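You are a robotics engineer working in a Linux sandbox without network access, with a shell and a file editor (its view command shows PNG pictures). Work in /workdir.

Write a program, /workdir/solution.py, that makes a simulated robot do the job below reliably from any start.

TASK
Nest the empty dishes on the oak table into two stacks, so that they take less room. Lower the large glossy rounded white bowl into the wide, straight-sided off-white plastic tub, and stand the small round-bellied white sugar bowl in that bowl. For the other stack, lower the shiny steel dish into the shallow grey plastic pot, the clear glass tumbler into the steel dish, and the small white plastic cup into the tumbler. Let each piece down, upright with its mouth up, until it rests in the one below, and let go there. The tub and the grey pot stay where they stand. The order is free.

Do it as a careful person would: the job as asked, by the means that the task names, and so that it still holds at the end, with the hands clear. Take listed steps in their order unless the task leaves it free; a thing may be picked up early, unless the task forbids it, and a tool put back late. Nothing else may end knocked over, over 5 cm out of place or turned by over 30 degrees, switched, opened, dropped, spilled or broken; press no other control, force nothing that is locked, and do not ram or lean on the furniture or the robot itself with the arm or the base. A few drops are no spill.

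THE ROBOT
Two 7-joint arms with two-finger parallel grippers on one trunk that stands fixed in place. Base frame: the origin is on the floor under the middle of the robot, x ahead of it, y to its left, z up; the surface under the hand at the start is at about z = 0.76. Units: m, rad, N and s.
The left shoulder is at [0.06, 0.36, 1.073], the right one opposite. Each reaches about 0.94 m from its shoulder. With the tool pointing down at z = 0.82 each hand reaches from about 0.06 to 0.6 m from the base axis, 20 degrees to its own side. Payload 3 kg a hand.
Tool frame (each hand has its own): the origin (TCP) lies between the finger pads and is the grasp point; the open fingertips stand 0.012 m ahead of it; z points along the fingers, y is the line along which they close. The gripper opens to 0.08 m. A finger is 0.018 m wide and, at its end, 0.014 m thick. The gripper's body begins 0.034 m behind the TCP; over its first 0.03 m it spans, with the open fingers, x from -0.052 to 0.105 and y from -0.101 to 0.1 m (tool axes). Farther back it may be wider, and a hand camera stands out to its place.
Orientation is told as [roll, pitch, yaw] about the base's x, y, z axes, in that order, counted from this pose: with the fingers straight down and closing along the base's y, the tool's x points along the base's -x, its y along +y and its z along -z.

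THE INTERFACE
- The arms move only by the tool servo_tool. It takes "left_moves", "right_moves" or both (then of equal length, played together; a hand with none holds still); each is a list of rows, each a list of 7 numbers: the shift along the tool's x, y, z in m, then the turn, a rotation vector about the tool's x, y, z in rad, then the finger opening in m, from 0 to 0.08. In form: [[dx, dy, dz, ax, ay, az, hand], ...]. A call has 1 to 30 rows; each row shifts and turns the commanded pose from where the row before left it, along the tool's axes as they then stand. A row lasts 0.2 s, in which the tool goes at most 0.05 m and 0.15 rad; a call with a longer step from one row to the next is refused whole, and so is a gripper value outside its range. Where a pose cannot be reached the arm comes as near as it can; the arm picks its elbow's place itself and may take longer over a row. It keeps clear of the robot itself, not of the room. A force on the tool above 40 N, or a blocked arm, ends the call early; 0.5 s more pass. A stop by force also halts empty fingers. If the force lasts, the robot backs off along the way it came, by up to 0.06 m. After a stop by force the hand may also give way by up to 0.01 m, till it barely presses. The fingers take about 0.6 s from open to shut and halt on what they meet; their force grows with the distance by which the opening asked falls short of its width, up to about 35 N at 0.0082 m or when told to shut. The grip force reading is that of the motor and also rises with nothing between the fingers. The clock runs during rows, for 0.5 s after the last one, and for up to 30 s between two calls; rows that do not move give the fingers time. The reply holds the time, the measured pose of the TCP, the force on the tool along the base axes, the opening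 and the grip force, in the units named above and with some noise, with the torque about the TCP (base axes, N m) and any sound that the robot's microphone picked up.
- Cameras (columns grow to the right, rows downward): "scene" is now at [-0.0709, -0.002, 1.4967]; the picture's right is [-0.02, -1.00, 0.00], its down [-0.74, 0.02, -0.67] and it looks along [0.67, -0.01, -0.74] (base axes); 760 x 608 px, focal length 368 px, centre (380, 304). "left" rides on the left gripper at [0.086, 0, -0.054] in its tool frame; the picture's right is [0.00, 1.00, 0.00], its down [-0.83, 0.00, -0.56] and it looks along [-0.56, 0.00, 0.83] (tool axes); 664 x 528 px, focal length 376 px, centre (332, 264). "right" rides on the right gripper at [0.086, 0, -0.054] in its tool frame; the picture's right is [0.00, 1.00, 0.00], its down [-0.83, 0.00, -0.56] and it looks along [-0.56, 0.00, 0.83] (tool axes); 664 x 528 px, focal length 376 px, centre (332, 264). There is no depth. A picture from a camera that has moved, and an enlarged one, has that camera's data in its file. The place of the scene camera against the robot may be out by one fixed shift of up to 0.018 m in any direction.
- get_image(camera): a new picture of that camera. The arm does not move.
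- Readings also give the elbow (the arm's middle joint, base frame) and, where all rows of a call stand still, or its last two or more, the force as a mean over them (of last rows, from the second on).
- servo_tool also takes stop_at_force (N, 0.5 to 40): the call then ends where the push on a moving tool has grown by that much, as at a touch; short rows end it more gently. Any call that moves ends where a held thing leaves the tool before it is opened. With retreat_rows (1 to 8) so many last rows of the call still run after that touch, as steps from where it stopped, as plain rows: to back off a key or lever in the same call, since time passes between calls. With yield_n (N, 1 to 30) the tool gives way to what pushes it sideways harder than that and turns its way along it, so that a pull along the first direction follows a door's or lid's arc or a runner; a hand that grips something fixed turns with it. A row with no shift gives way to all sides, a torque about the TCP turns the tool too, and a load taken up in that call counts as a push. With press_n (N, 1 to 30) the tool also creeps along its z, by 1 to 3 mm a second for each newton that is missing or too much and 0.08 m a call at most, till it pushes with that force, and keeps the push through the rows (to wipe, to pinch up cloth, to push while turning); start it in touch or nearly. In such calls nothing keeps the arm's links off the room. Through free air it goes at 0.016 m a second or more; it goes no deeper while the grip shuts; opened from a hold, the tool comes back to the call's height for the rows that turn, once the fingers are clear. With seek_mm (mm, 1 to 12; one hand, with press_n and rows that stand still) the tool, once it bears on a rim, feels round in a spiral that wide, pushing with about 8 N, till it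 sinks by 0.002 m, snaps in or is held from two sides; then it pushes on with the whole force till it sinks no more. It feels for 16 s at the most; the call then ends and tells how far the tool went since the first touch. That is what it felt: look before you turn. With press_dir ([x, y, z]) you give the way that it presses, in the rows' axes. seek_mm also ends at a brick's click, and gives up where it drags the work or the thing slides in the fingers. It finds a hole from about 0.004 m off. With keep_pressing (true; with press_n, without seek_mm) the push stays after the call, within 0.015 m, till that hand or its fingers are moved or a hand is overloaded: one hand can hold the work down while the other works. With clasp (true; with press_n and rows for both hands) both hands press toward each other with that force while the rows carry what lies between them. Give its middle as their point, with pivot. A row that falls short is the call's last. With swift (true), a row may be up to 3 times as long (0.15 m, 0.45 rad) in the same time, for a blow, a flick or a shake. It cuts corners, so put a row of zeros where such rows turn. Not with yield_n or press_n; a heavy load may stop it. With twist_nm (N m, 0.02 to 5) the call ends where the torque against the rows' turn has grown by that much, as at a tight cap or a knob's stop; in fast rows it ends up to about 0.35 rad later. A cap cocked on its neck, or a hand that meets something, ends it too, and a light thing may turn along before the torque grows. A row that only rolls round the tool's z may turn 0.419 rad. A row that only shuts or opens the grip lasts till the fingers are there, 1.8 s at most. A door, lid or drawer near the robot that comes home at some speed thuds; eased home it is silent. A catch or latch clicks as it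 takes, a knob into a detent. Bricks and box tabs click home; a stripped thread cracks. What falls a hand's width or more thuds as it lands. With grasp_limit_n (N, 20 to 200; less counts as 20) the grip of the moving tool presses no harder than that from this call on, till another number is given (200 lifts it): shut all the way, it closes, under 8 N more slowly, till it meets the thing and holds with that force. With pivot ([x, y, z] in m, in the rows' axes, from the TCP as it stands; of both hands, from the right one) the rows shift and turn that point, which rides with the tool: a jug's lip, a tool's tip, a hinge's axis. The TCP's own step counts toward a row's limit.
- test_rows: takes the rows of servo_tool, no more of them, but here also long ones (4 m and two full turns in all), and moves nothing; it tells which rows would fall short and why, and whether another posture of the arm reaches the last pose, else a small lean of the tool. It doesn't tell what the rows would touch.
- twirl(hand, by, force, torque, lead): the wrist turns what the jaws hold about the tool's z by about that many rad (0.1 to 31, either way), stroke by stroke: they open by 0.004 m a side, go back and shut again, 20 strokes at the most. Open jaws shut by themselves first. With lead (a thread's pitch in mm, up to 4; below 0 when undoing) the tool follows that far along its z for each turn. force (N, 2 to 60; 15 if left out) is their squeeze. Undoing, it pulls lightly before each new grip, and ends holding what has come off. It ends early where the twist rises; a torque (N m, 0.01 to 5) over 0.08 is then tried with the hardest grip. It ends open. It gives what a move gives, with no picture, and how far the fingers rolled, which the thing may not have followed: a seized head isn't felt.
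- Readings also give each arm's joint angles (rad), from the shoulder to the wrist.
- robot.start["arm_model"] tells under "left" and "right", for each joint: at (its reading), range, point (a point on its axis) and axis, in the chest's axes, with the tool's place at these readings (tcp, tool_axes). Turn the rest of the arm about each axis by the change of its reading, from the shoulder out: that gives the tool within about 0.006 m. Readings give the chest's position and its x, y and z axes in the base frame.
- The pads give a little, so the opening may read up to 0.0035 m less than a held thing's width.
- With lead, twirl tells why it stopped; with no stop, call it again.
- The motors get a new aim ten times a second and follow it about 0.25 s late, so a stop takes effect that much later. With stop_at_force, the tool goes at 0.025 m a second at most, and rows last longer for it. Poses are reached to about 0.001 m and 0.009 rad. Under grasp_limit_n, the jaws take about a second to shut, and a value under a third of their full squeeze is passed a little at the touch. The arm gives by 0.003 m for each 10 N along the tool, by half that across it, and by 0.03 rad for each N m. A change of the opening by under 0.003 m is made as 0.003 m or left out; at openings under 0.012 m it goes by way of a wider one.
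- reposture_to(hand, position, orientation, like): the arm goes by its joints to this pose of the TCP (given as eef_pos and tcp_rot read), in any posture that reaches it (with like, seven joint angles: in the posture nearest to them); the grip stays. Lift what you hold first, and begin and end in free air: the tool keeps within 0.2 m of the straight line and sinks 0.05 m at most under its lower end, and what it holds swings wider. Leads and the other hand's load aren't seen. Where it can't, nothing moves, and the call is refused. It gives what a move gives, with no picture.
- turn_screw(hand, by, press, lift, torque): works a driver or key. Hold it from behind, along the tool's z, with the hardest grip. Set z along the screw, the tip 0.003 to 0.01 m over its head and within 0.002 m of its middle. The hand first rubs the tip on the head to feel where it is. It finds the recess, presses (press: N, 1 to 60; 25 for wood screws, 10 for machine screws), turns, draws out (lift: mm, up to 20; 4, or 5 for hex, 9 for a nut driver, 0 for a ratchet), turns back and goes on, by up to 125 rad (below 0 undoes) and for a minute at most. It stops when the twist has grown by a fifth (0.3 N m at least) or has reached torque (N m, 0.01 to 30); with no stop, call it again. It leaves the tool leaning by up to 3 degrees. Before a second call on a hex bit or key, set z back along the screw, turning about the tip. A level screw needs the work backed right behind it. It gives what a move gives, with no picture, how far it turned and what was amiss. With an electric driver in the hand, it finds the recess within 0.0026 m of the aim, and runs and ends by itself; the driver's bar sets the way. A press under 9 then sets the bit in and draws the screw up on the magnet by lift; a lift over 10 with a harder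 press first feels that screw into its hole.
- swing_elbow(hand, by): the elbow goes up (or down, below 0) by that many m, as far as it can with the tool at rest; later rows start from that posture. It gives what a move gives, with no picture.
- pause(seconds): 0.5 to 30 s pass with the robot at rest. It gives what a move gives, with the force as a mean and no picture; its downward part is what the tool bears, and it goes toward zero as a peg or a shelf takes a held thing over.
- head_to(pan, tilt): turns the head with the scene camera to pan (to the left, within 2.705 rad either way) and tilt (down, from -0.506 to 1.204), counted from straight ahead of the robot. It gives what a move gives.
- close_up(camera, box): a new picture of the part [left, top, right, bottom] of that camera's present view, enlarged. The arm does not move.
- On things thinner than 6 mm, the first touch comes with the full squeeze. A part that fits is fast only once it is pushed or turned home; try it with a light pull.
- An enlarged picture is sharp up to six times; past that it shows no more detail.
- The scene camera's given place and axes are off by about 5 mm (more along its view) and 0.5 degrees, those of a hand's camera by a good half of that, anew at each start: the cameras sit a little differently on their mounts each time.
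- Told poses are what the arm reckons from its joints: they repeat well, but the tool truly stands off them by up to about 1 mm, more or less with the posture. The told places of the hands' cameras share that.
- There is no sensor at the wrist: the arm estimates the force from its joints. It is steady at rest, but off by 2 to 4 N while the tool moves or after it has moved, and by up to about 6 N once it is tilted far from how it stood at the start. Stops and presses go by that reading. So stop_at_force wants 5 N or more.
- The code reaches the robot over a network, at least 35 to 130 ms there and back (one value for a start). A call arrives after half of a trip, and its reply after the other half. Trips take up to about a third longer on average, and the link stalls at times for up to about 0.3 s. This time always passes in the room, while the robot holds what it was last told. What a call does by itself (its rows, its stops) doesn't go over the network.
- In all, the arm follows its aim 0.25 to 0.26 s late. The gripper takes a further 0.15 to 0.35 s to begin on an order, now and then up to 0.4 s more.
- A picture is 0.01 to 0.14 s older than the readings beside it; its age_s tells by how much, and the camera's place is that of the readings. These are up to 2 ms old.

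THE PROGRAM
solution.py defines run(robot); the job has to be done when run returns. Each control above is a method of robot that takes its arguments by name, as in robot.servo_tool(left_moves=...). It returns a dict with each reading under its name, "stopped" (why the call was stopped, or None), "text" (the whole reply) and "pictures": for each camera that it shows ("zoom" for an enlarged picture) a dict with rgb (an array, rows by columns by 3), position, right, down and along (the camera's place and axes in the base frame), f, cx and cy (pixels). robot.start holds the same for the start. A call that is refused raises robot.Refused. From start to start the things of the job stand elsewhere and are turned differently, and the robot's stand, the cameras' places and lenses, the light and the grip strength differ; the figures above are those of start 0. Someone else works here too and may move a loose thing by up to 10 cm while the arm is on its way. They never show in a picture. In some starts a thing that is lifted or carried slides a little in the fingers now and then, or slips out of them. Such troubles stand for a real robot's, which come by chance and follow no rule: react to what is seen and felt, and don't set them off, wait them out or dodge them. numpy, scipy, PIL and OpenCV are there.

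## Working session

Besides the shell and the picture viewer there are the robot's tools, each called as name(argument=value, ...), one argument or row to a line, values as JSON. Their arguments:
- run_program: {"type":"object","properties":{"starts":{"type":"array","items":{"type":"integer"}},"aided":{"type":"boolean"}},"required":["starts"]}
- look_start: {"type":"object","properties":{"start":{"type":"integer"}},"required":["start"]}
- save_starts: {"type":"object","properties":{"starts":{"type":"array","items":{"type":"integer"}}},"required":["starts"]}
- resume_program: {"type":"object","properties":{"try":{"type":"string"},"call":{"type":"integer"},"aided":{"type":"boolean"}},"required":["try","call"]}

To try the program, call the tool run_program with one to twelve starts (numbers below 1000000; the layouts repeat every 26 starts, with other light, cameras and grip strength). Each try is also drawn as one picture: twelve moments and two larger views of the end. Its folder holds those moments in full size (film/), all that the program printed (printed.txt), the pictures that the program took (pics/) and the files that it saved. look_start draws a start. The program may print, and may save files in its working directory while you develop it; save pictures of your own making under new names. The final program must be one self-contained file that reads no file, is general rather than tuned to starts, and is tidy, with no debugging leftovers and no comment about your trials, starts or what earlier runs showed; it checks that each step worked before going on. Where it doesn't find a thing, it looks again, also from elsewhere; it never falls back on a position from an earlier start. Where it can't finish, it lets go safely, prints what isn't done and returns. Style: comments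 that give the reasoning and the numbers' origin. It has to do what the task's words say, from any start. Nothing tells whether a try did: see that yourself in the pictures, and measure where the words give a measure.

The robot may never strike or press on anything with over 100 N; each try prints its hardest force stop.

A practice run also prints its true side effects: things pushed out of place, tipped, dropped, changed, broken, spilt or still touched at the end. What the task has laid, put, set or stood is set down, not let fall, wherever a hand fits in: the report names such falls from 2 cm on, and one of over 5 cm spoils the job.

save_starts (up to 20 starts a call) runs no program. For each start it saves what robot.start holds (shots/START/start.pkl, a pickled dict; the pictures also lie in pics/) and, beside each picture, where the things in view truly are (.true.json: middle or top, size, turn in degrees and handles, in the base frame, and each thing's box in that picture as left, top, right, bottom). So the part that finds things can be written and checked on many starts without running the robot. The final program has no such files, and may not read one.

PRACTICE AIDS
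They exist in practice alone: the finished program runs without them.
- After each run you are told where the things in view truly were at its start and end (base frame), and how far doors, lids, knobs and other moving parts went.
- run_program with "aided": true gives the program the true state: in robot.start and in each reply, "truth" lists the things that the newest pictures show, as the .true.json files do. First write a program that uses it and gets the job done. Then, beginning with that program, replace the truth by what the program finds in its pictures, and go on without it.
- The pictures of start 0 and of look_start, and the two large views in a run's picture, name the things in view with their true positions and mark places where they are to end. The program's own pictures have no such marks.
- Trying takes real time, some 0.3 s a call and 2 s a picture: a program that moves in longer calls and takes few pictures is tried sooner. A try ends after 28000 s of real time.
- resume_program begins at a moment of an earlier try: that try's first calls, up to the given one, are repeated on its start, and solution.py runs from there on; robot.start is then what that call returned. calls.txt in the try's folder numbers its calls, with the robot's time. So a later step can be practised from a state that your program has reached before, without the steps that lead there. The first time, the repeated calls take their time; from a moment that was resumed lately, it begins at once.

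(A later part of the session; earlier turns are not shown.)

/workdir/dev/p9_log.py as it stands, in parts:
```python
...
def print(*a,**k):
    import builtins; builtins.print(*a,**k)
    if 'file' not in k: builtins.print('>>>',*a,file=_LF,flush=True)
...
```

View /workdir/pics/a.png

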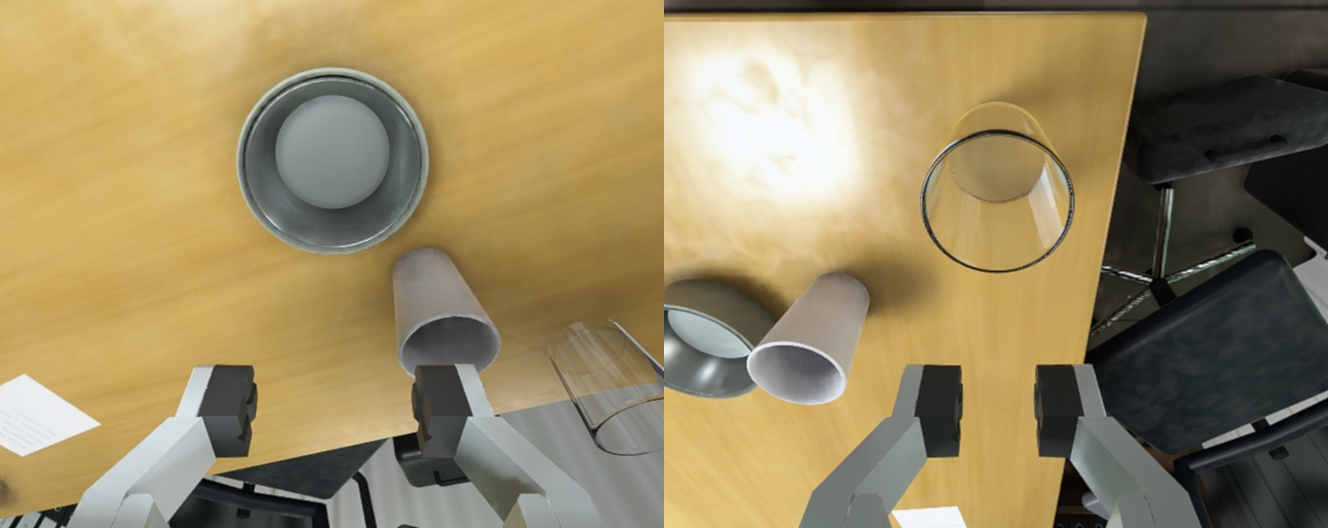

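run_program(
  starts=[325,326,327,328,329,330,331,332,333,334,335,336],
)

```text
start 325: the program ran to its end; ended at 409 s after 222 calls; force stops 0; side effects: none; picture: runs/029_start325/film.png
truly, at the start (base frame, m): bowl middle [0.55, -0.13, 0.805], turned -90.0 degrees; white tub top [0.479, -0.39, 0.763], turned -90.0 degrees; sugar bowl middle [0.868, 0.07, 0.792], turned -152.0 degrees; desk bowl top [0.55, -0.13, 0.764], turned -90.0 degrees; coin dish middle [0.718, 0.136, 0.778], turned 52.0 degrees; shelf lid top [0.521, 0.262, 0.764], turned 39.0 degrees; tumbler middle [0.322, 0.34, 0.806], turned 154.0 degrees; coin dish top [0.718, 0.136, 0.762], turned 52.0 degrees; plastic cup middle [0.381, 0.071, 0.805], turned -44.0 degrees; paper sheet middle [0.343, -0.191, 0.76], its own corners [[0.26, -0.343, 0.76], [0.44, -0.335, 0.76], [0.427, -0.039, 0.764], [0.247, -0.046, 0.76]], 100% lying open; plastic pot middle [0.521, 0.262, 0.78], turned 39.0 degrees; screwdriver middle [0.348, -0.265, 0.768], turned -86.0 degrees; cleaner bottle middle [0.711, -0.251, 0.84], turned -80.0 degrees
truly, at the end (base frame, m): bowl middle [0.478, -0.388, 0.824], turned -93.0 degrees; white tub top [0.478, -0.388, 0.763], turned -93.0 degrees; sugar bowl middle [0.479, -0.387, 0.815], turned -149.0 degrees; desk bowl top [0.478, -0.388, 0.782], turned -93.0 degrees; coin dish middle [0.521, 0.262, 0.782], turned 51.0 degrees; tumbler middle [0.522, 0.258, 0.814], turned 154.0 degrees; plastic cup middle [0.519, 0.259, 0.825], turned -44.0 degrees; plastic tub middle [0.478, -0.388, 0.798], turned -93.0 degrees; small speaker middle [0.62, -0.458, 0.815], turned -90.0 degrees; big carton left flap middle [0.8, -0.476, 1.035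], turned to 140.8 degrees (shut 0.0, open 260.0); screwdriver middle [0.348, -0.265, 0.768], turned -86.0 degrees
truly, parts that move: big carton left flap turns from 0 (shut) to 260 (open) degrees: 140.8 at the start, 140.8 to 140.8 on the way, 140.8 at the end
Looking again: the sugar bowl isn't where it was.

start 326: the program ran to its end; ended at 353 s after 187 calls; force stops 0; side effects: none; picture: runs/029_start326/film.png
truly, at the start (base frame, m): bowl middle [0.598, -0.271, 0.805], turned 4.0 degrees; white tub top [0.529, -0.49, 0.763], turned -90.0 degrees; sugar bowl middle [0.842, 0.081, 0.792], turned 38.0 degrees; desk bowl top [0.598, -0.271, 0.764], turned 4.0 degrees; coin dish middle [0.822, 0.246, 0.778], turned -30.0 degrees; shelf lid top [0.645, -0.067, 0.764], turned 174.0 degrees; tumbler middle [0.402, 0.172, 0.806], turned -144.0 degrees; coin dish top [0.822, 0.246, 0.762], turned -30.0 degrees; plastic cup middle [0.516, 0.073, 0.805], turned 16.0 degrees; cleaner bottle middle [0.761, -0.351, 0.84], turned -80.0 degrees; screwdriver middle [0.397, -0.365, 0.768], turned -86.0 degrees; paper sheet middle [0.393, -0.291, 0.76], its own corners [[0.31, -0.443, 0.76], [0.49, -0.435, 0.76], [0.477, -0.139, 0.764], [0.297, -0.146, 0.76]], 100% lying open; plastic pot middle [0.645, -0.067, 0.78], turned 174.0 degrees; plastic tub middle [0.529, -0.49, 0.798], turned -90.0 degrees; silver tinsel bag middle [0.744, -0.464, 0.817]
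truly, at the end (base frame, m): bowl middle [0.529, -0.49, 0.824], turned -12.0 degrees; white tub top [0.529, -0.49, 0.763], turned -89.0 degrees; sugar bowl middle [0.529, -0.49, 0.815], turned 48.0 degrees; desk bowl top [0.529, -0.491, 0.782], turned -12.0 degrees; coin dish middle [0.645, -0.067, 0.782], turned -29.0 degrees; shelf lid top [0.646, -0.068, 0.764], turned 174.0 degrees; tumbler middle [0.647, -0.067, 0.814], turned -144.0 degrees; coin dish top [0.645, -0.067, 0.766], turned -29.0 degrees; plastic cup middle [0.645, -0.068, 0.825], turned 17.0 degrees; shelf tumbler top [0.647, -0.067, 0.78], turned -144.0 degrees; plastic tub middle [0.529, -0.49, 0.798], turned -89.0 degrees; screwdriver middle [0.397, -0.365, 0.768], turned -86.0 degrees; paper sheet middle [0.393, -0.291, 0.76], its own corners [[0.31, -0.443, 0.76], [0.49, -0.435, 0.76], [0.477, -0.139, 0.764], [0.297, -0.146, 0.76]], 100% lying open
truly, parts that move: big carton left flap turns from 0 (shut) to 260 (open) degrees: 140.8 at the start, 140.8 to 140.8 on the way, 140.8 at the end

start 327: the program ran to its end; ended at 376 s after 201 calls; force stops 0; side effects: none; picture: runs/029_start327/film.png
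truly, at the start (base frame, m): bowl middle [0.493, -0.13, 0.805], turned 6.0 degrees; white tub top [0.429, -0.34, 0.763], turned -90.0 degrees; sugar bowl middle [0.812, -0.002, 0.792], turned -174.0 degrees; desk bowl top [0.493, -0.13, 0.764], turned 6.0 degrees; coin dish middle [0.618, 0.337, 0.778], turned 32.0 degrees; shelf lid top [0.612, 0.137, 0.764], turned 164.0 degrees; tumbler middle [0.443, 0.308, 0.806], turned -82.0 degrees; coin dish top [0.618, 0.337, 0.762], turned 32.0 degrees; plastic cup middle [0.281, 0.122, 0.805], turned 169.0 degrees; shelf tumbler top [0.443, 0.308, 0.772], turned -82.0 degrees; cleaner bottle middle [0.661, -0.201, 0.84], turned -80.0 degrees; big carton left flap middle [0.75, -0.426, 1.035], turned to 140.8 degrees (shut 0.0, open 260.0); silver tinsel bag middle [0.644, -0.314, 0.817]; plastic pot middle [0.612, 0.137, 0.78], turned 164.0 degrees; small speaker middle [0.57, -0.408, 0.815], turned -90.0 degrees
truly, at the end (base frame, m): bowl middle [0.428, -0.341, 0.824], turned -12.0 degrees; white tub top [0.428, -0.341, 0.763], turned -90.0 degrees; sugar bowl middle [0.428, -0.341, 0.815], turned 175.0 degrees; desk bowl top [0.428, -0.342, 0.782], turned -12.0 degrees; coin dish middle [0.613, 0.137, 0.782], turned 32.0 degrees; shelf lid top [0.613, 0.136, 0.764], turned 164.0 degrees; tumbler middle [0.612, 0.135, 0.814], turned -81.0 degrees; coin dish top [0.613, 0.137, 0.766], turned 32.0 degrees; plastic cup middle [0.612, 0.136, 0.825], turned 170.0 degrees; shelf tumbler top [0.612, 0.135, 0.78], turned -81.0 degrees; big carton left flap middle [0.75, -0.426, 1.035], turned to 140.8 degrees (shut 0.0, open 260.0); small speaker middle [0.57, -0.408, 0.815], turned -90.0 degrees; plastic tub middle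 [0.428, -0.341, 0.798], turned -90.0 degrees; silver tinsel bag middle [0.644, -0.314, 0.817]
truly, parts that move: big carton left flap turns from 0 (shut) to 260 (open) degrees: 140.8 at the start, 140.8 to 140.8 on the way, 140.8 at the end

start 328: the program ran to its end; ended at 368 s after 196 calls; force stops 1, the hardest at 40 N; side effects: none; picture: runs/029_start328/film.png
truly, at the start (base frame, m): bowl middle [0.512, -0.185, 0.805], turned 2.0 degrees; white tub top [0.429, -0.39, 0.763], turned -90.0 degrees; sugar bowl middle [0.796, 0.021, 0.792], turned 162.0 degrees; desk bowl top [0.512, -0.185, 0.764], turned 2.0 degrees; coin dish middle [0.658, 0.212, 0.778], turned 164.0 degrees; shelf lid top [0.531, -0.013, 0.764], turned 85.0 degrees; tumbler middle [0.478, 0.297, 0.806], turned 125.0 degrees; coin dish top [0.658, 0.212, 0.762], turned 164.0 degrees; plastic cup middle [0.376, 0.105, 0.805], turned -148.0 degrees; shelf tumbler top [0.478, 0.297, 0.772], turned 125.0 degrees; plastic pot middle [0.531, -0.013, 0.78], turned 85.0 degrees; cleaner bottle middle [0.661, -0.251, 0.84], turned -80.0 degrees; silver tinsel bag middle [0.644, -0.364, 0.817]; screwdriver middle [0.297, -0.265, 0.768], turned -86.0 degrees; paper sheet middle [0.293, -0.191, 0.76], its own corners [[0.21, -0.343, 0.76], [0.39, -0.335, 0.76], [0.377, -0.039, 0.764], [0.197, -0.046, 0.76]], 100% lying open; big carton left flap middle [0.75, -0.476, 1.035], turned to 140.8 degrees (shut 0.0, open 260.0)
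truly, at the end (base frame, m): bowl middle [0.428, -0.39, 0.824], turned 40.0 degrees; white tub top [0.428, -0.39, 0.763], turned -88.0 degrees; sugar bowl middle [0.429, -0.39, 0.815], turned 126.0 degrees; desk bowl top [0.428, -0.39, 0.782], turned 40.0 degrees; coin dish middle [0.531, -0.014, 0.782], turned 164.0 degrees; shelf lid top [0.531, -0.013, 0.764], turned 85.0 degrees; tumbler middle [0.532, -0.012, 0.814], turned 124.0 degrees; coin dish top [0.531, -0.014, 0.766], turned 164.0 degrees; plastic cup middle [0.533, -0.01, 0.825], turned -149.0 degrees; shelf tumbler top [0.532, -0.012, 0.78], turned 124.0 degrees; big carton left flap middle [0.75, -0.476, 1.035], turned to 140.8 degrees (shut 0.0, open 260.0); plastic tub middle [0.428, -0.39, 0.798], turned -88.0 degrees; small speaker middle [0.57, -0.458, 0.815], turned -90.0 degrees; silver tinsel bag middle [0.644, -0.364, 0.817]; screwdriver middle [0.297, -0.265, 0.768], turned -86.0 degrees
truly, parts that move: big carton left flap turns from 0 (shut) to 260 (open) degrees: 140.8 at the start, 140.8 to 140.8 on the way, 140.8 at the end

start 329: the program ran to its end; ended at 360 s after 189 calls; force stops 0; side effects: none; picture: runs/029_start329/film.png
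truly, at the start (base frame, m): bowl middle [0.55, -0.13, 0.805], turned -90.0 degrees; white tub top [0.479, -0.39, 0.763], turned -90.0 degrees; sugar bowl middle [0.89, -0.103, 0.792], turned -155.0 degrees; desk bowl top [0.55, -0.13, 0.764], turned -90.0 degrees; coin dish middle [0.648, 0.264, 0.778], turned -112.0 degrees; shelf lid top [0.447, 0.187, 0.764], turned -29.0 degrees; tumbler middle [0.493, 0.375, 0.806], turned -165.0 degrees; coin dish top [0.648, 0.264, 0.762], turned -112.0 degrees; plastic cup middle [0.576, 0.048, 0.805], turned -141.0 degrees; shelf tumbler top [0.493, 0.375, 0.772], turned -165.0 degrees; cleaner bottle middle [0.711, -0.251, 0.84], turned -80.0 degrees; plastic pot middle [0.447, 0.187, 0.78], turned -29.0 degrees; silver tinsel bag middle [0.694, -0.364, 0.817]; big carton left flap middle [0.8, -0.476, 1.035], turned to 140.8 degrees (shut 0.0, open 260.0); glue bottle middle [0.991, -0.151, 0.81], turned -90.0 degrees; pompom bag middle [0.965, -0.265, 0.81]
truly, at the end (base frame, m): bowl middle [0.479, -0.39, 0.824], turned -117.0 degrees; white tub top [0.478, -0.39, 0.763], turned -91.0 degrees; sugar bowl middle [0.477, -0.39, 0.815], turned -121.0 degrees; desk bowl top [0.479, -0.39, 0.782], turned -117.0 degrees; coin dish middle [0.447, 0.188, 0.782], turned -111.0 degrees; tumbler middle [0.446, 0.186, 0.814], turned -165.0 degrees; plastic cup middle [0.446, 0.186, 0.825], turned -141.0 degrees; plastic tub middle [0.478, -0.39, 0.798], turned -91.0 degrees; small speaker middle [0.62, -0.458, 0.815], turned -90.0 degrees; big carton left flap middle [0.8, -0.476, 1.035], turned to 140.8 degrees (shut 0.0, open 260.0); screwdriver middle [0.347, -0.265, 0.768], turned -86.0 degrees
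truly, parts that move: big carton left flap turns from 0 (shut) to 260 (open) degrees: 140.8 at the start, 140.8 to 140.8 on the way, 140.8 at the end

start 330: the program ran to its end; ended at 335 s after 176 calls; force stops 0; side effects: none; picture: runs/029_start330/film.png
truly, at the start (base frame, m): bowl middle [0.65, -0.18, 0.805], turned -90.0 degrees; white tub top [0.579, -0.44, 0.763], turned -90.0 degrees; sugar bowl middle [0.797, 0.011, 0.792], turned -177.0 degrees; desk bowl top [0.65, -0.18, 0.764], turned -90.0 degrees; coin dish middle [0.76, 0.307, 0.778], turned -160.0 degrees; shelf lid top [0.67, 0.02, 0.764], turned -90.0 degrees; tumbler middle [0.558, 0.153, 0.806], turned -78.0 degrees; coin dish top [0.76, 0.307, 0.762], turned -160.0 degrees; plastic cup middle [0.426, 0.066, 0.805], turned -101.0 degrees; shelf tumbler top [0.558, 0.153, 0.772], turned -78.0 degrees; screwdriver middle [0.447, -0.315, 0.768], turned -86.0 degrees; paper sheet middle [0.443, -0.241, 0.76], its own corners [[0.36, -0.393, 0.76], [0.54, -0.385, 0.76], [0.527, -0.089, 0.764], [0.347, -0.096, 0.76]], 100% lying open; plastic pot middle [0.67, 0.02, 0.78], turned -90.0 degrees; plastic tub middle [0.579, -0.44, 0.798], turned -90.0 degrees
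truly, at the end (base frame, m): bowl middle [0.58, -0.44, 0.823], turned -90.0 degrees; sugar bowl middle [0.581, -0.439, 0.815], turned -176.0 degrees; coin dish middle [0.67, 0.024, 0.782], turned -160.0 degrees; shelf lid top [0.67, 0.024, 0.764], turned -89.0 degrees; tumbler middle [0.666, 0.029, 0.814], turned -73.0 degrees; coin dish top [0.67, 0.024, 0.766], turned -160.0 degrees; plastic cup middle [0.664, 0.028, 0.825], turned -86.0 degrees; shelf tumbler top [0.666, 0.029, 0.78], turned -73.0 degrees; plastic tub middle [0.58, -0.44, 0.798], turned -91.0 degrees; screwdriver middle [0.447, -0.315, 0.768], turned -86.0 degrees
truly, parts that move: big carton left flap turns from 0 (shut) to 260 (open) degrees: 140.8 at the start, 140.8 to 140.8 on the way, 140.8 at the end

start 331: the program ran to its end; ended at 367 s after 202 calls; force stops 0; side effects: none; picture: runs/029_start331/film.png
truly, at the start (base frame, m): bowl middle [0.674, -0.151, 0.805], turned -95.0 degrees; white tub top [0.479, -0.44, 0.763], turned -90.0 degrees; sugar bowl middle [0.885, 0.035, 0.792], turned 127.0 degrees; desk bowl top [0.674, -0.151, 0.764], turned -95.0 degrees; coin dish middle [0.582, 0.32, 0.778], turned 110.0 degrees; shelf lid top [0.708, 0.102, 0.764], turned -172.0 degrees; tumbler middle [0.326, 0.226, 0.806], turned 44.0 degrees; coin dish top [0.582, 0.32, 0.762], turned 110.0 degrees; plastic cup middle [0.446, 0.025, 0.805], turned 45.0 degrees; cleaner bottle middle [0.711, -0.301, 0.84], turned -80.0 degrees; silver tinsel bag middle [0.694, -0.414, 0.817]; big carton left flap middle [0.8, -0.526, 1.035], turned to 140.8 degrees (shut 0.0, open 260.0); screwdriver middle [0.348, -0.315, 0.768], turned -86.0 degrees; plastic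 tub middle [0.479, -0.44, 0.798], turned -90.0 degrees; small speaker middle [0.62, -0.508, 0.815], turned -90.0 degrees; paper sheet middle [0.343, -0.241, 0.76], its own corners [[0.26, -0.393, 0.76], [0.44, -0.385, 0.76], [0.427, -0.089, 0.764], [0.247, -0.096, 0.76]], 100% lying open
truly, at the end (base frame, m): bowl middle [0.48, -0.44, 0.824], turned -89.0 degrees; white tub top [0.48, -0.44, 0.763], turned -89.0 degrees; sugar bowl middle [0.478, -0.44, 0.815], turned 127.0 degrees; desk bowl top [0.481, -0.44, 0.783], turned -89.0 degrees; coin dish middle [0.708, 0.102, 0.782], turned 109.0 degrees; shelf lid top [0.708, 0.102, 0.764], turned -172.0 degrees; tumbler middle [0.708, 0.102, 0.814], turned 43.0 degrees; coin dish top [0.708, 0.102, 0.766], turned 109.0 degrees; plastic cup middle [0.71, 0.103, 0.825], turned 33.0 degrees; shelf tumbler top [0.708, 0.102, 0.78], turned 43.0 degrees; plastic tub middle [0.48, -0.44, 0.798], turned -89.0 degrees; small speaker middle [0.62, -0.508, 0.815], turned -90.0 degrees; screwdriver middle [0.348, -0.315, 0.768], turned -86.0 degrees; big carton left flap middle [0.8, -0.526, 1.035], turned to 140.8 degrees (shut 0.0, open 260.0)
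truly, parts that move: big carton left flap turns from 0 (shut) to 260 (open) degrees: 140.8 at the start, 140.8 to 140.8 on the way, 140.8 at the end

start 332: the program ran to its end; ended at 347 s after 191 calls; force stops 0; side effects: none; picture: runs/029_start332/film.png
truly, at the start (base frame, m): bowl middle [0.5, -0.165, 0.805], turned 72.0 degrees; white tub top [0.429, -0.39, 0.763], turned -90.0 degrees; sugar bowl middle [0.798, -0.185, 0.792], turned -83.0 degrees; desk bowl top [0.5, -0.165, 0.764], turned 72.0 degrees; coin dish middle [0.651, 0.24, 0.778], turned -96.0 degrees; shelf lid top [0.609, 0.032, 0.764], turned -101.0 degrees; tumbler middle [0.511, 0.184, 0.806], turned 54.0 degrees; coin dish top [0.651, 0.24, 0.762], turned -96.0 degrees; plastic cup middle [0.386, 0.036, 0.805], turned -102.0 degrees; shelf tumbler top [0.511, 0.184, 0.772], turned 54.0 degrees; cleaner bottle middle [0.661, -0.251, 0.84], turned -80.0 degrees; big carton left flap middle [0.75, -0.476, 1.035], turned to 140.8 degrees (shut 0.0, open 260.0); silver tinsel bag middle [0.644, -0.364, 0.817]; small speaker middle [0.57, -0.458, 0.815], turned -90.0 degrees; plastic pot middle [0.609, 0.032, 0.78], turned -101.0 degrees; plastic tub middle [0.429, -0.39, 0.798], turned -90.0 degrees
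truly, at the end (base frame, m): bowl middle [0.427, -0.39, 0.824], turned 64.0 degrees; white tub top [0.427, -0.39, 0.763], turned -90.0 degrees; sugar bowl middle [0.428, -0.391, 0.815], turned -84.0 degrees; desk bowl top [0.426, -0.39, 0.782], turned 64.0 degrees; coin dish middle [0.615, 0.03, 0.782], turned -108.0 degrees; shelf lid top [0.614, 0.031, 0.764], turned -104.0 degrees; tumbler middle [0.619, 0.031, 0.814], turned 54.0 degrees; coin dish top [0.615, 0.03, 0.766], turned -108.0 degrees; plastic cup middle [0.619, 0.028, 0.825], turned -150.0 degrees; shelf tumbler top [0.619, 0.031, 0.78], turned 54.0 degrees; big carton left flap middle [0.75, -0.476, 1.035], turned to 140.8 degrees (shut 0.0, open 260.0); plastic tub middle [0.427, -0.39, 0.798], turned -90.0 degrees; small speaker middle [0.57, -0.458, 0.815], turned -90.0 degrees; silver tinsel bag middle [0.644, -0.364, 0.817]; screwdriver middle [0.297, -0.265, 0.768], turned -86.0 degrees
truly, parts that move: big carton left flap turns from 0 (shut) to 260 (open) degrees: 140.8 at the start, 140.8 to 140.8 on the way, 140.8 at the end

start 333: the program ran to its end; ended at 411 s after 267 calls; force stops 0; side effects: none; picture: runs/029_start333/film.png
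truly, at the start (base frame, m): bowl middle [0.772, -0.15, 0.805], turned -96.0 degrees; white tub top [0.529, -0.44, 0.763], turned -90.0 degrees; sugar bowl middle [0.879, 0.016, 0.792], turned 177.0 degrees; desk bowl top [0.772, -0.15, 0.764], turned -96.0 degrees; coin dish middle [0.587, 0.172, 0.778], turned 96.0 degrees; shelf lid top [0.568, 0.006, 0.764], turned -102.0 degrees; tumbler middle [0.377, 0.321, 0.806], turned -108.0 degrees; coin dish top [0.587, 0.172, 0.762], turned 96.0 degrees; plastic cup middle [0.351, 0.175, 0.805], turned -89.0 degrees; cleaner bottle middle [0.761, -0.301, 0.84], turned -80.0 degrees; plastic pot middle [0.568, 0.006, 0.78], turned -102.0 degrees; silver tinsel bag middle [0.744, -0.414, 0.817]
truly, at the end (base frame, m): bowl middle [0.53, -0.44, 0.824], turned -39.0 degrees; white tub top [0.53, -0.44, 0.763], turned -90.0 degrees; sugar bowl middle [0.53, -0.44, 0.815], turned -159.0 degrees; desk bowl top [0.53, -0.44, 0.782], turned -39.0 degrees; coin dish middle [0.568, 0.005, 0.782], turned 97.0 degrees; shelf lid top [0.568, 0.005, 0.764], turned -102.0 degrees; tumbler middle [0.568, 0.006, 0.814], turned -107.0 degrees; coin dish top [0.568, 0.005, 0.766], turned 97.0 degrees; plastic cup middle [0.568, 0.007, 0.825], turned -89.0 degrees; shelf tumbler top [0.568, 0.006, 0.78], turned -107.0 degrees; plastic tub middle [0.53, -0.44, 0.798], turned -90.0 degrees; screwdriver middle [0.397, -0.315, 0.768], turned -86.0 degrees; small speaker middle [0.67, -0.508, 0.815], turned -90.0 degrees
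truly, parts that move: big carton left flap turns from 0 (shut) to 260 (open) degrees: 140.8 at the start, 140.8 to 140.8 on the way, 140.8 at the end

start 334: the program ran to its end; ended at 423 s after 231 calls; force stops 0; side effects: none; picture: runs/029_start334/film.png
truly, at the start (base frame, m): bowl middle [0.514, -0.094, 0.805], turned 84.0 degrees; white tub top [0.429, -0.29, 0.763], turned -90.0 degrees; sugar bowl middle [0.778, -0.129, 0.792], turned -57.0 degrees; desk bowl top [0.514, -0.094, 0.764], turned 84.0 degrees; coin dish middle [0.74, 0.424, 0.778], turned 147.0 degrees; shelf lid top [0.66, 0.208, 0.764], turned -10.0 degrees; tumbler middle [0.503, 0.2, 0.806], turned 8.0 degrees; coin dish top [0.74, 0.424, 0.762], turned 147.0 degrees; plastic cup middle [0.345, 0.319, 0.805], turned 98.0 degrees; cleaner bottle middle [0.661, -0.151, 0.84], turned -80.0 degrees; silver tinsel bag middle [0.644, -0.264, 0.817]; big carton left flap middle [0.75, -0.376, 1.035], turned to 140.8 degrees (shut 0.0, open 260.0); small speaker middle [0.57, -0.358, 0.815], turned -90.0 degrees; plastic tub middle [0.429, -0.29, 0.798], turned -90.0 degrees; pompom bag middle [0.915, -0.165, 0.81]; screwdriver middle [0.298, -0.165, 0.768], turned -86.0 degrees
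truly, at the end (base frame, m): bowl middle [0.432, -0.291, 0.824], turned 90.0 degrees; white tub top [0.431, -0.291, 0.763], turned -90.0 degrees; sugar bowl middle [0.431, -0.291, 0.815], turned -47.0 degrees; desk bowl top [0.432, -0.291, 0.782], turned 90.0 degrees; coin dish middle [0.659, 0.208, 0.782], turned 148.0 degrees; shelf lid top [0.66, 0.208, 0.764], turned -10.0 degrees; tumbler middle [0.658, 0.208, 0.814], turned 8.0 degrees; coin dish top [0.659, 0.208, 0.766], turned 148.0 degrees; plastic cup middle [0.659, 0.209, 0.825], turned 98.0 degrees; shelf tumbler top [0.658, 0.208, 0.78], turned 8.0 degrees; big carton left flap middle [0.75, -0.376, 1.035], turned to 140.8 degrees (shut 0.0, open 260.0); small speaker middle [0.57, -0.358, 0.815], turned -90.0 degrees; plastic tub middle [0.431, -0.291, 0.798], turned -90.0 degrees
truly, parts that move: big carton left flap turns from 0 (shut) to 260 (open) degrees: 140.8 at the start, 140.8 to 140.8 on the way, 140.8 at the end
Looking again: the sugar bowl isn't where it was.

start 335: the program ran to its end; ended at 427 s after 243 calls; force stops 0; side effects: none; picture: runs/029_start335/film.png
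truly, at the start (base frame, m): bowl middle [0.568, -0.193, 0.805], turned 3.0 degrees; white tub top [0.479, -0.39, 0.763], turned -90.0 degrees; sugar bowl middle [0.821, -0.148, 0.792], turned 11.0 degrees; coin dish middle [0.654, 0.33, 0.778], turned 143.0 degrees; shelf lid top [0.497, 0.088, 0.764], turned -175.0 degrees; tumbler middle [0.356, 0.3, 0.806], turned -19.0 degrees; coin dish top [0.654, 0.33, 0.762], turned 143.0 degrees; plastic cup middle [0.296, 0.005, 0.805], turned -21.0 degrees; cleaner bottle middle [0.711, -0.251, 0.84], turned -80.0 degrees; silver tinsel bag middle [0.694, -0.364, 0.817]; big carton left flap middle [0.8, -0.476, 1.035], turned to 140.8 degrees (shut 0.0, open 260.0); plastic pot middle [0.497, 0.088, 0.78], turned -175.0 degrees; pompom bag middle [0.965, -0.265, 0.81]; glue bottle middle [0.991, -0.151, 0.81], turned -90.0 degrees; small speaker middle [0.62, -0.458, 0.815], turned -90.0 degrees; plastic tub middle [0.479, -0.39, 0.798], turned -90.0 degrees
truly, at the end (base frame, m): bowl middle [0.478, -0.39, 0.824], turned 11.0 degrees; white tub top [0.478, -0.39, 0.763], turned -92.0 degrees; sugar bowl middle [0.477, -0.389, 0.815], turned 9.0 degrees; desk bowl top [0.479, -0.39, 0.782], turned 11.0 degrees; coin dish middle [0.496, 0.089, 0.782], turned 144.0 degrees; shelf lid top [0.497, 0.089, 0.764], turned -175.0 degrees; tumbler middle [0.5, 0.093, 0.814], turned -24.0 degrees; coin dish top [0.496, 0.089, 0.766], turned 144.0 degrees; plastic cup middle [0.498, 0.092, 0.825], turned -28.0 degrees; shelf tumbler top [0.499, 0.093, 0.78], turned -24.0 degrees; plastic tub middle [0.478, -0.39, 0.798], turned -92.0 degrees; small speaker middle [0.62, -0.458, 0.815], turned -90.0 degrees; big carton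 left flap middle [0.8, -0.476, 1.035], turned to 140.8 degrees (shut 0.0, open 260.0); screwdriver middle [0.347, -0.265, 0.768], turned -86.0 degrees
truly, parts that move: big carton left flap turns from 0 (shut) to 260 (open) degrees: 140.8 at the start, 140.8 to 140.8 on the way, 140.8 at the end
Looking again: the sugar bowl isn't where it was.

start 336: the program ran to its end; ended at 404 s after 217 calls; force stops 0; side effects: none; picture: runs/029_start336/film.png
truly, at the start (base frame, m): bowl middle [0.55, -0.23, 0.805], turned -90.0 degrees; white tub top [0.479, -0.49, 0.763], turned -90.0 degrees; sugar bowl middle [0.879, -0.241, 0.792], turned -132.0 degrees; desk bowl top [0.55, -0.23, 0.764], turned -90.0 degrees; coin dish middle [0.627, 0.239, 0.778], turned -145.0 degrees; shelf lid top [0.537, -0.061, 0.764], turned 91.0 degrees; tumbler middle [0.296, 0.227, 0.806], turned -5.0 degrees; coin dish top [0.627, 0.239, 0.762], turned -145.0 degrees; plastic cup middle [0.314, -0.009, 0.805], turned -63.0 degrees; cleaner bottle middle [0.711, -0.351, 0.84], turned -80.0 degrees; silver tinsel bag middle [0.694, -0.464, 0.817]; big carton left flap middle [0.8, -0.576, 1.035], turned to 140.8 degrees (shut 0.0, open 260.0); small speaker middle [0.62, -0.558, 0.815], turned -90.0 degrees; plastic tub middle [0.479, -0.49, 0.798], turned -90.0 degrees; screwdriver middle [0.347, -0.365, 0.768], turned -86.0 degrees; paper sheet middle [0.343, -0.291, 0.76], its own corners [[0.26, -0.443, 0.76], [0.44, -0.435, 0.76], [0.427, -0.139, 0.764], [0.247, -0.146, 0.76]], 100% lying open
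truly, at the end (base frame, m): bowl middle [0.478, -0.49, 0.824], turned -66.0 degrees; white tub top [0.478, -0.49, 0.763], turned -92.0 degrees; sugar bowl middle [0.48, -0.492, 0.815], turned -51.0 degrees; desk bowl top [0.477, -0.49, 0.782], turned -66.0 degrees; coin dish middle [0.54, -0.057, 0.782], turned -143.0 degrees; shelf lid top [0.539, -0.058, 0.764], turned 91.0 degrees; tumbler middle [0.539, -0.06, 0.814], turned -6.0 degrees; coin dish top [0.54, -0.057, 0.766], turned -143.0 degrees; plastic cup middle [0.537, -0.058, 0.825], turned -63.0 degrees; shelf tumbler top [0.539, -0.059, 0.78], turned -6.0 degrees; plastic tub middle [0.478, -0.49, 0.798], turned -92.0 degrees; screwdriver middle [0.347, -0.365, 0.768], turned -86.0 degrees; small speaker middle [0.62, -0.558, 0.815], turned -90.0 degrees; big carton left flap middle [0.8, -0.576, 1.035], turned to 140.8 degrees (shut 0.0, open 260.0); paper sheet middle [0.343, -0.291, 0.76], its own corners [[0.26, -0.443, 0.76], [0.44, -0.435, 0.76], [0.426, -0.139, 0.764], [0.247, -0.146, 0.76]], 100% lying open
truly, parts that move: big carton left flap turns from 0 (shut) to 260 (open) degrees: 140.8 at the start, 140.8 to 140.8 on the way, 140.8 at the end
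Looking again: the sugar bowl isn't where it was.
```

```bash
cd /workdir; md5sum solution.py runs/029_start336/solution.py; grep -c "pickle\|log.txt" solution.py; python - <<'EOF'
import glob,cv2,numpy as np
T=[]
for r in sorted(glob.glob('/workdir/runs/029_*')):
    f=sorted(glob.glob(r+'/pics/*zoom*.png'))[-1]
    im=cv2.resize(cv2.imread(f),(520,290),interpolation=cv2.INTER_AREA); cv2.putText(im,r[-3:],(4,22),0,.7,(0,255,255),2); T.append(im)
cv2.imwrite('/workdir/pics/ends.png',np.vstack([np.hstack(T[i:i+3]) for i in range(0,12,3)]))
EOF
cat runs/028_*/printed.txt runs/029_*/printed.txt | sort | uniq -c; grep -l "isn't where" runs/028_*/printed.txt runs/029_*/printed.txt | wc -l
python - <<'EOF'
L=[l.split() for l in open('/workdir/runs/029_start328/calls.txt') if l[0].isdigit()]
# calls between each "dish below" picture and the following seat picture
out=[];prev=0
for n,t,_,k,*_ in L:
    out.append(f"{n}:{'IMG' if k=='get_image' else k[0]}{float(t)-prev:.1f}" if k!='test_rows' else '|'); prev=float(t)
print(' '.join(out[24:176]).replace('| | ','|').replace('||','|'))
EOF
```

```text
04ee72b16a304b368b795e3e60780229  solution.py
04ee72b16a304b368b795e3e60780229  runs/029_start336/solution.py
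0
      1 Looking again: the cup isn't where it was.
      1 Looking again: the steel dish doesn't stand as it should.
      2 Looking again: the steel dish isn't where it was.
      5 Looking again: the sugar bowl isn't where it was.
      2 Looking again: the tumbler isn't where it was.
10
25:s3.2 26:r1.3 | 28:s1.2 29:s3.4 30:s2.2 31:IMG0.1 32:s5.0 33:IMG0.1 34:s1.8 35:s1.2 36:s2.4 37:s2.7 38:IMG0.2 39:IMG0.1 40:s1.3 41:s3.2 42:s2.2 43:s1.4 44:s1.2 45:s1.4 46:s1.2 47:s3.7 48:s1.2 49:s1.2 50:s2.2 51:IMG0.1 52:s2.4 53:s4.2 54:r1.3 |||| 68:s1.9 69:s3.4 70:s2.2 71:IMG0.1 72:s5.6 73:IMG0.1 74:s1.9 75:s5.6 76:s1.4 77:s1.8 78:IMG0.1 79:s1.2 80:s1.4 81:s2.6 82:s1.2 83:s1.2 84:s2.6 85:s2.2 86:s3.1 | 88:s1.4 89:s3.2 90:s2.2 91:IMG0.1 92:s5.7 93:IMG0.1 94:s1.9 95:s5.6 96:s2.8 97:s4.4 98:IMG0.1 99:IMG0.2 100:s1.2 101:s4.9 102:s2.3 103:s1.2 104:s1.4 105:s2.4 106:IMG0.1 107:s2.0 108:s1.8 | 110:s1.1 111:s2.4 112:s2.0 113:IMG0.1 114:s6.9 115:IMG0.1 116:s1.9 117:s5.6 118:s2.0 119:s2.8 120:IMG0.1 121:IMG0.1 122:s1.3 123:s3.0 124:s2.0 125:s1.2 126:s1.3 127:s0.8 128:s2.8 129:IMG0.1 130:s2.1 131:s3.0 132:r1.2 | 134:s1.2 135:s1.8 136:s2.3 137:IMG0.1 138:s4.7 139:IMG0.1 140:s1.8 141:s5.6 142:s2.0 143:s3.2 144:IMG0.1 145:IMG0.2 146:s1.2 147:s2.9 148:s2.0 149:s1.2 150:s1.4 151:s2.2 152:IMG0.1 153:s2.2 154:s3.0 | 156:s1.3 157:s3.2 158:s2.2 159:IMG0.1 160:s4.7 161:IMG0.0 162:s1.9 163:s5.6 164:s2.8 165:s2.4 166:IMG0.0 167:IMG0.2 168:s1.3 169:s4.8 170:s1.8 171:s1.2 172:s1.3 173:s2.2 174:IMG0.1 175:s2.1 176:s2.8
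```

View /workdir/pics/ends.png

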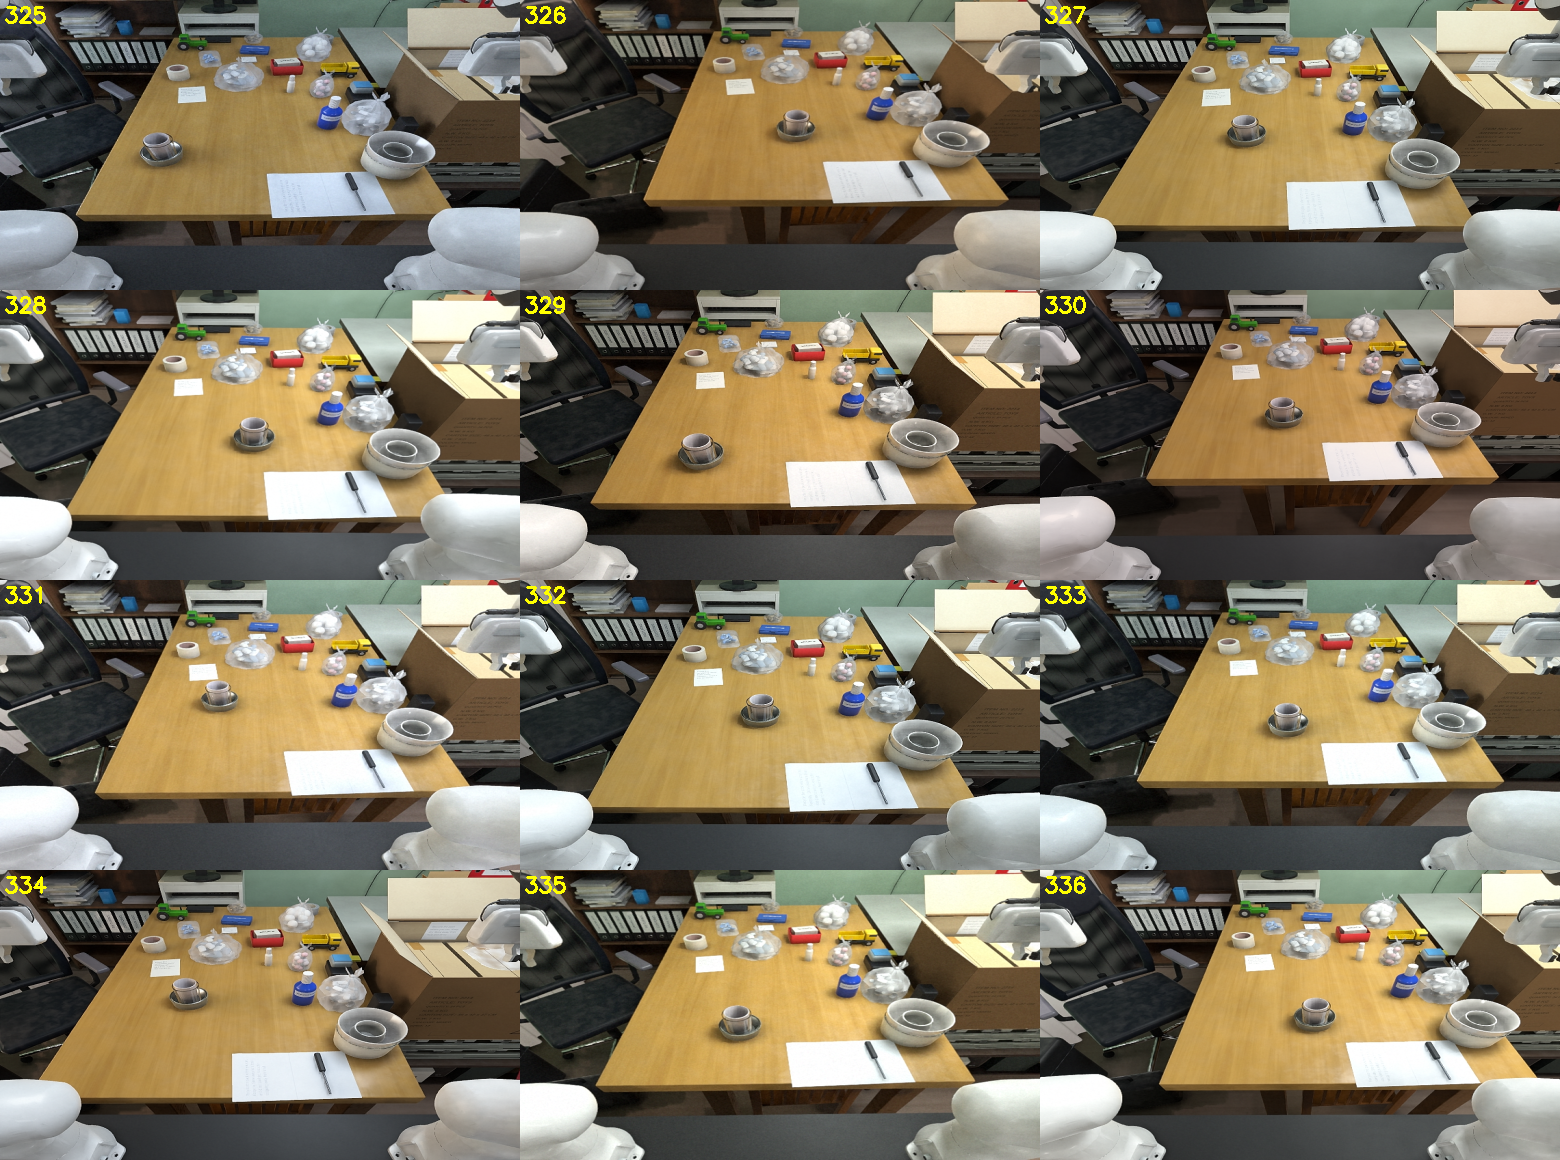

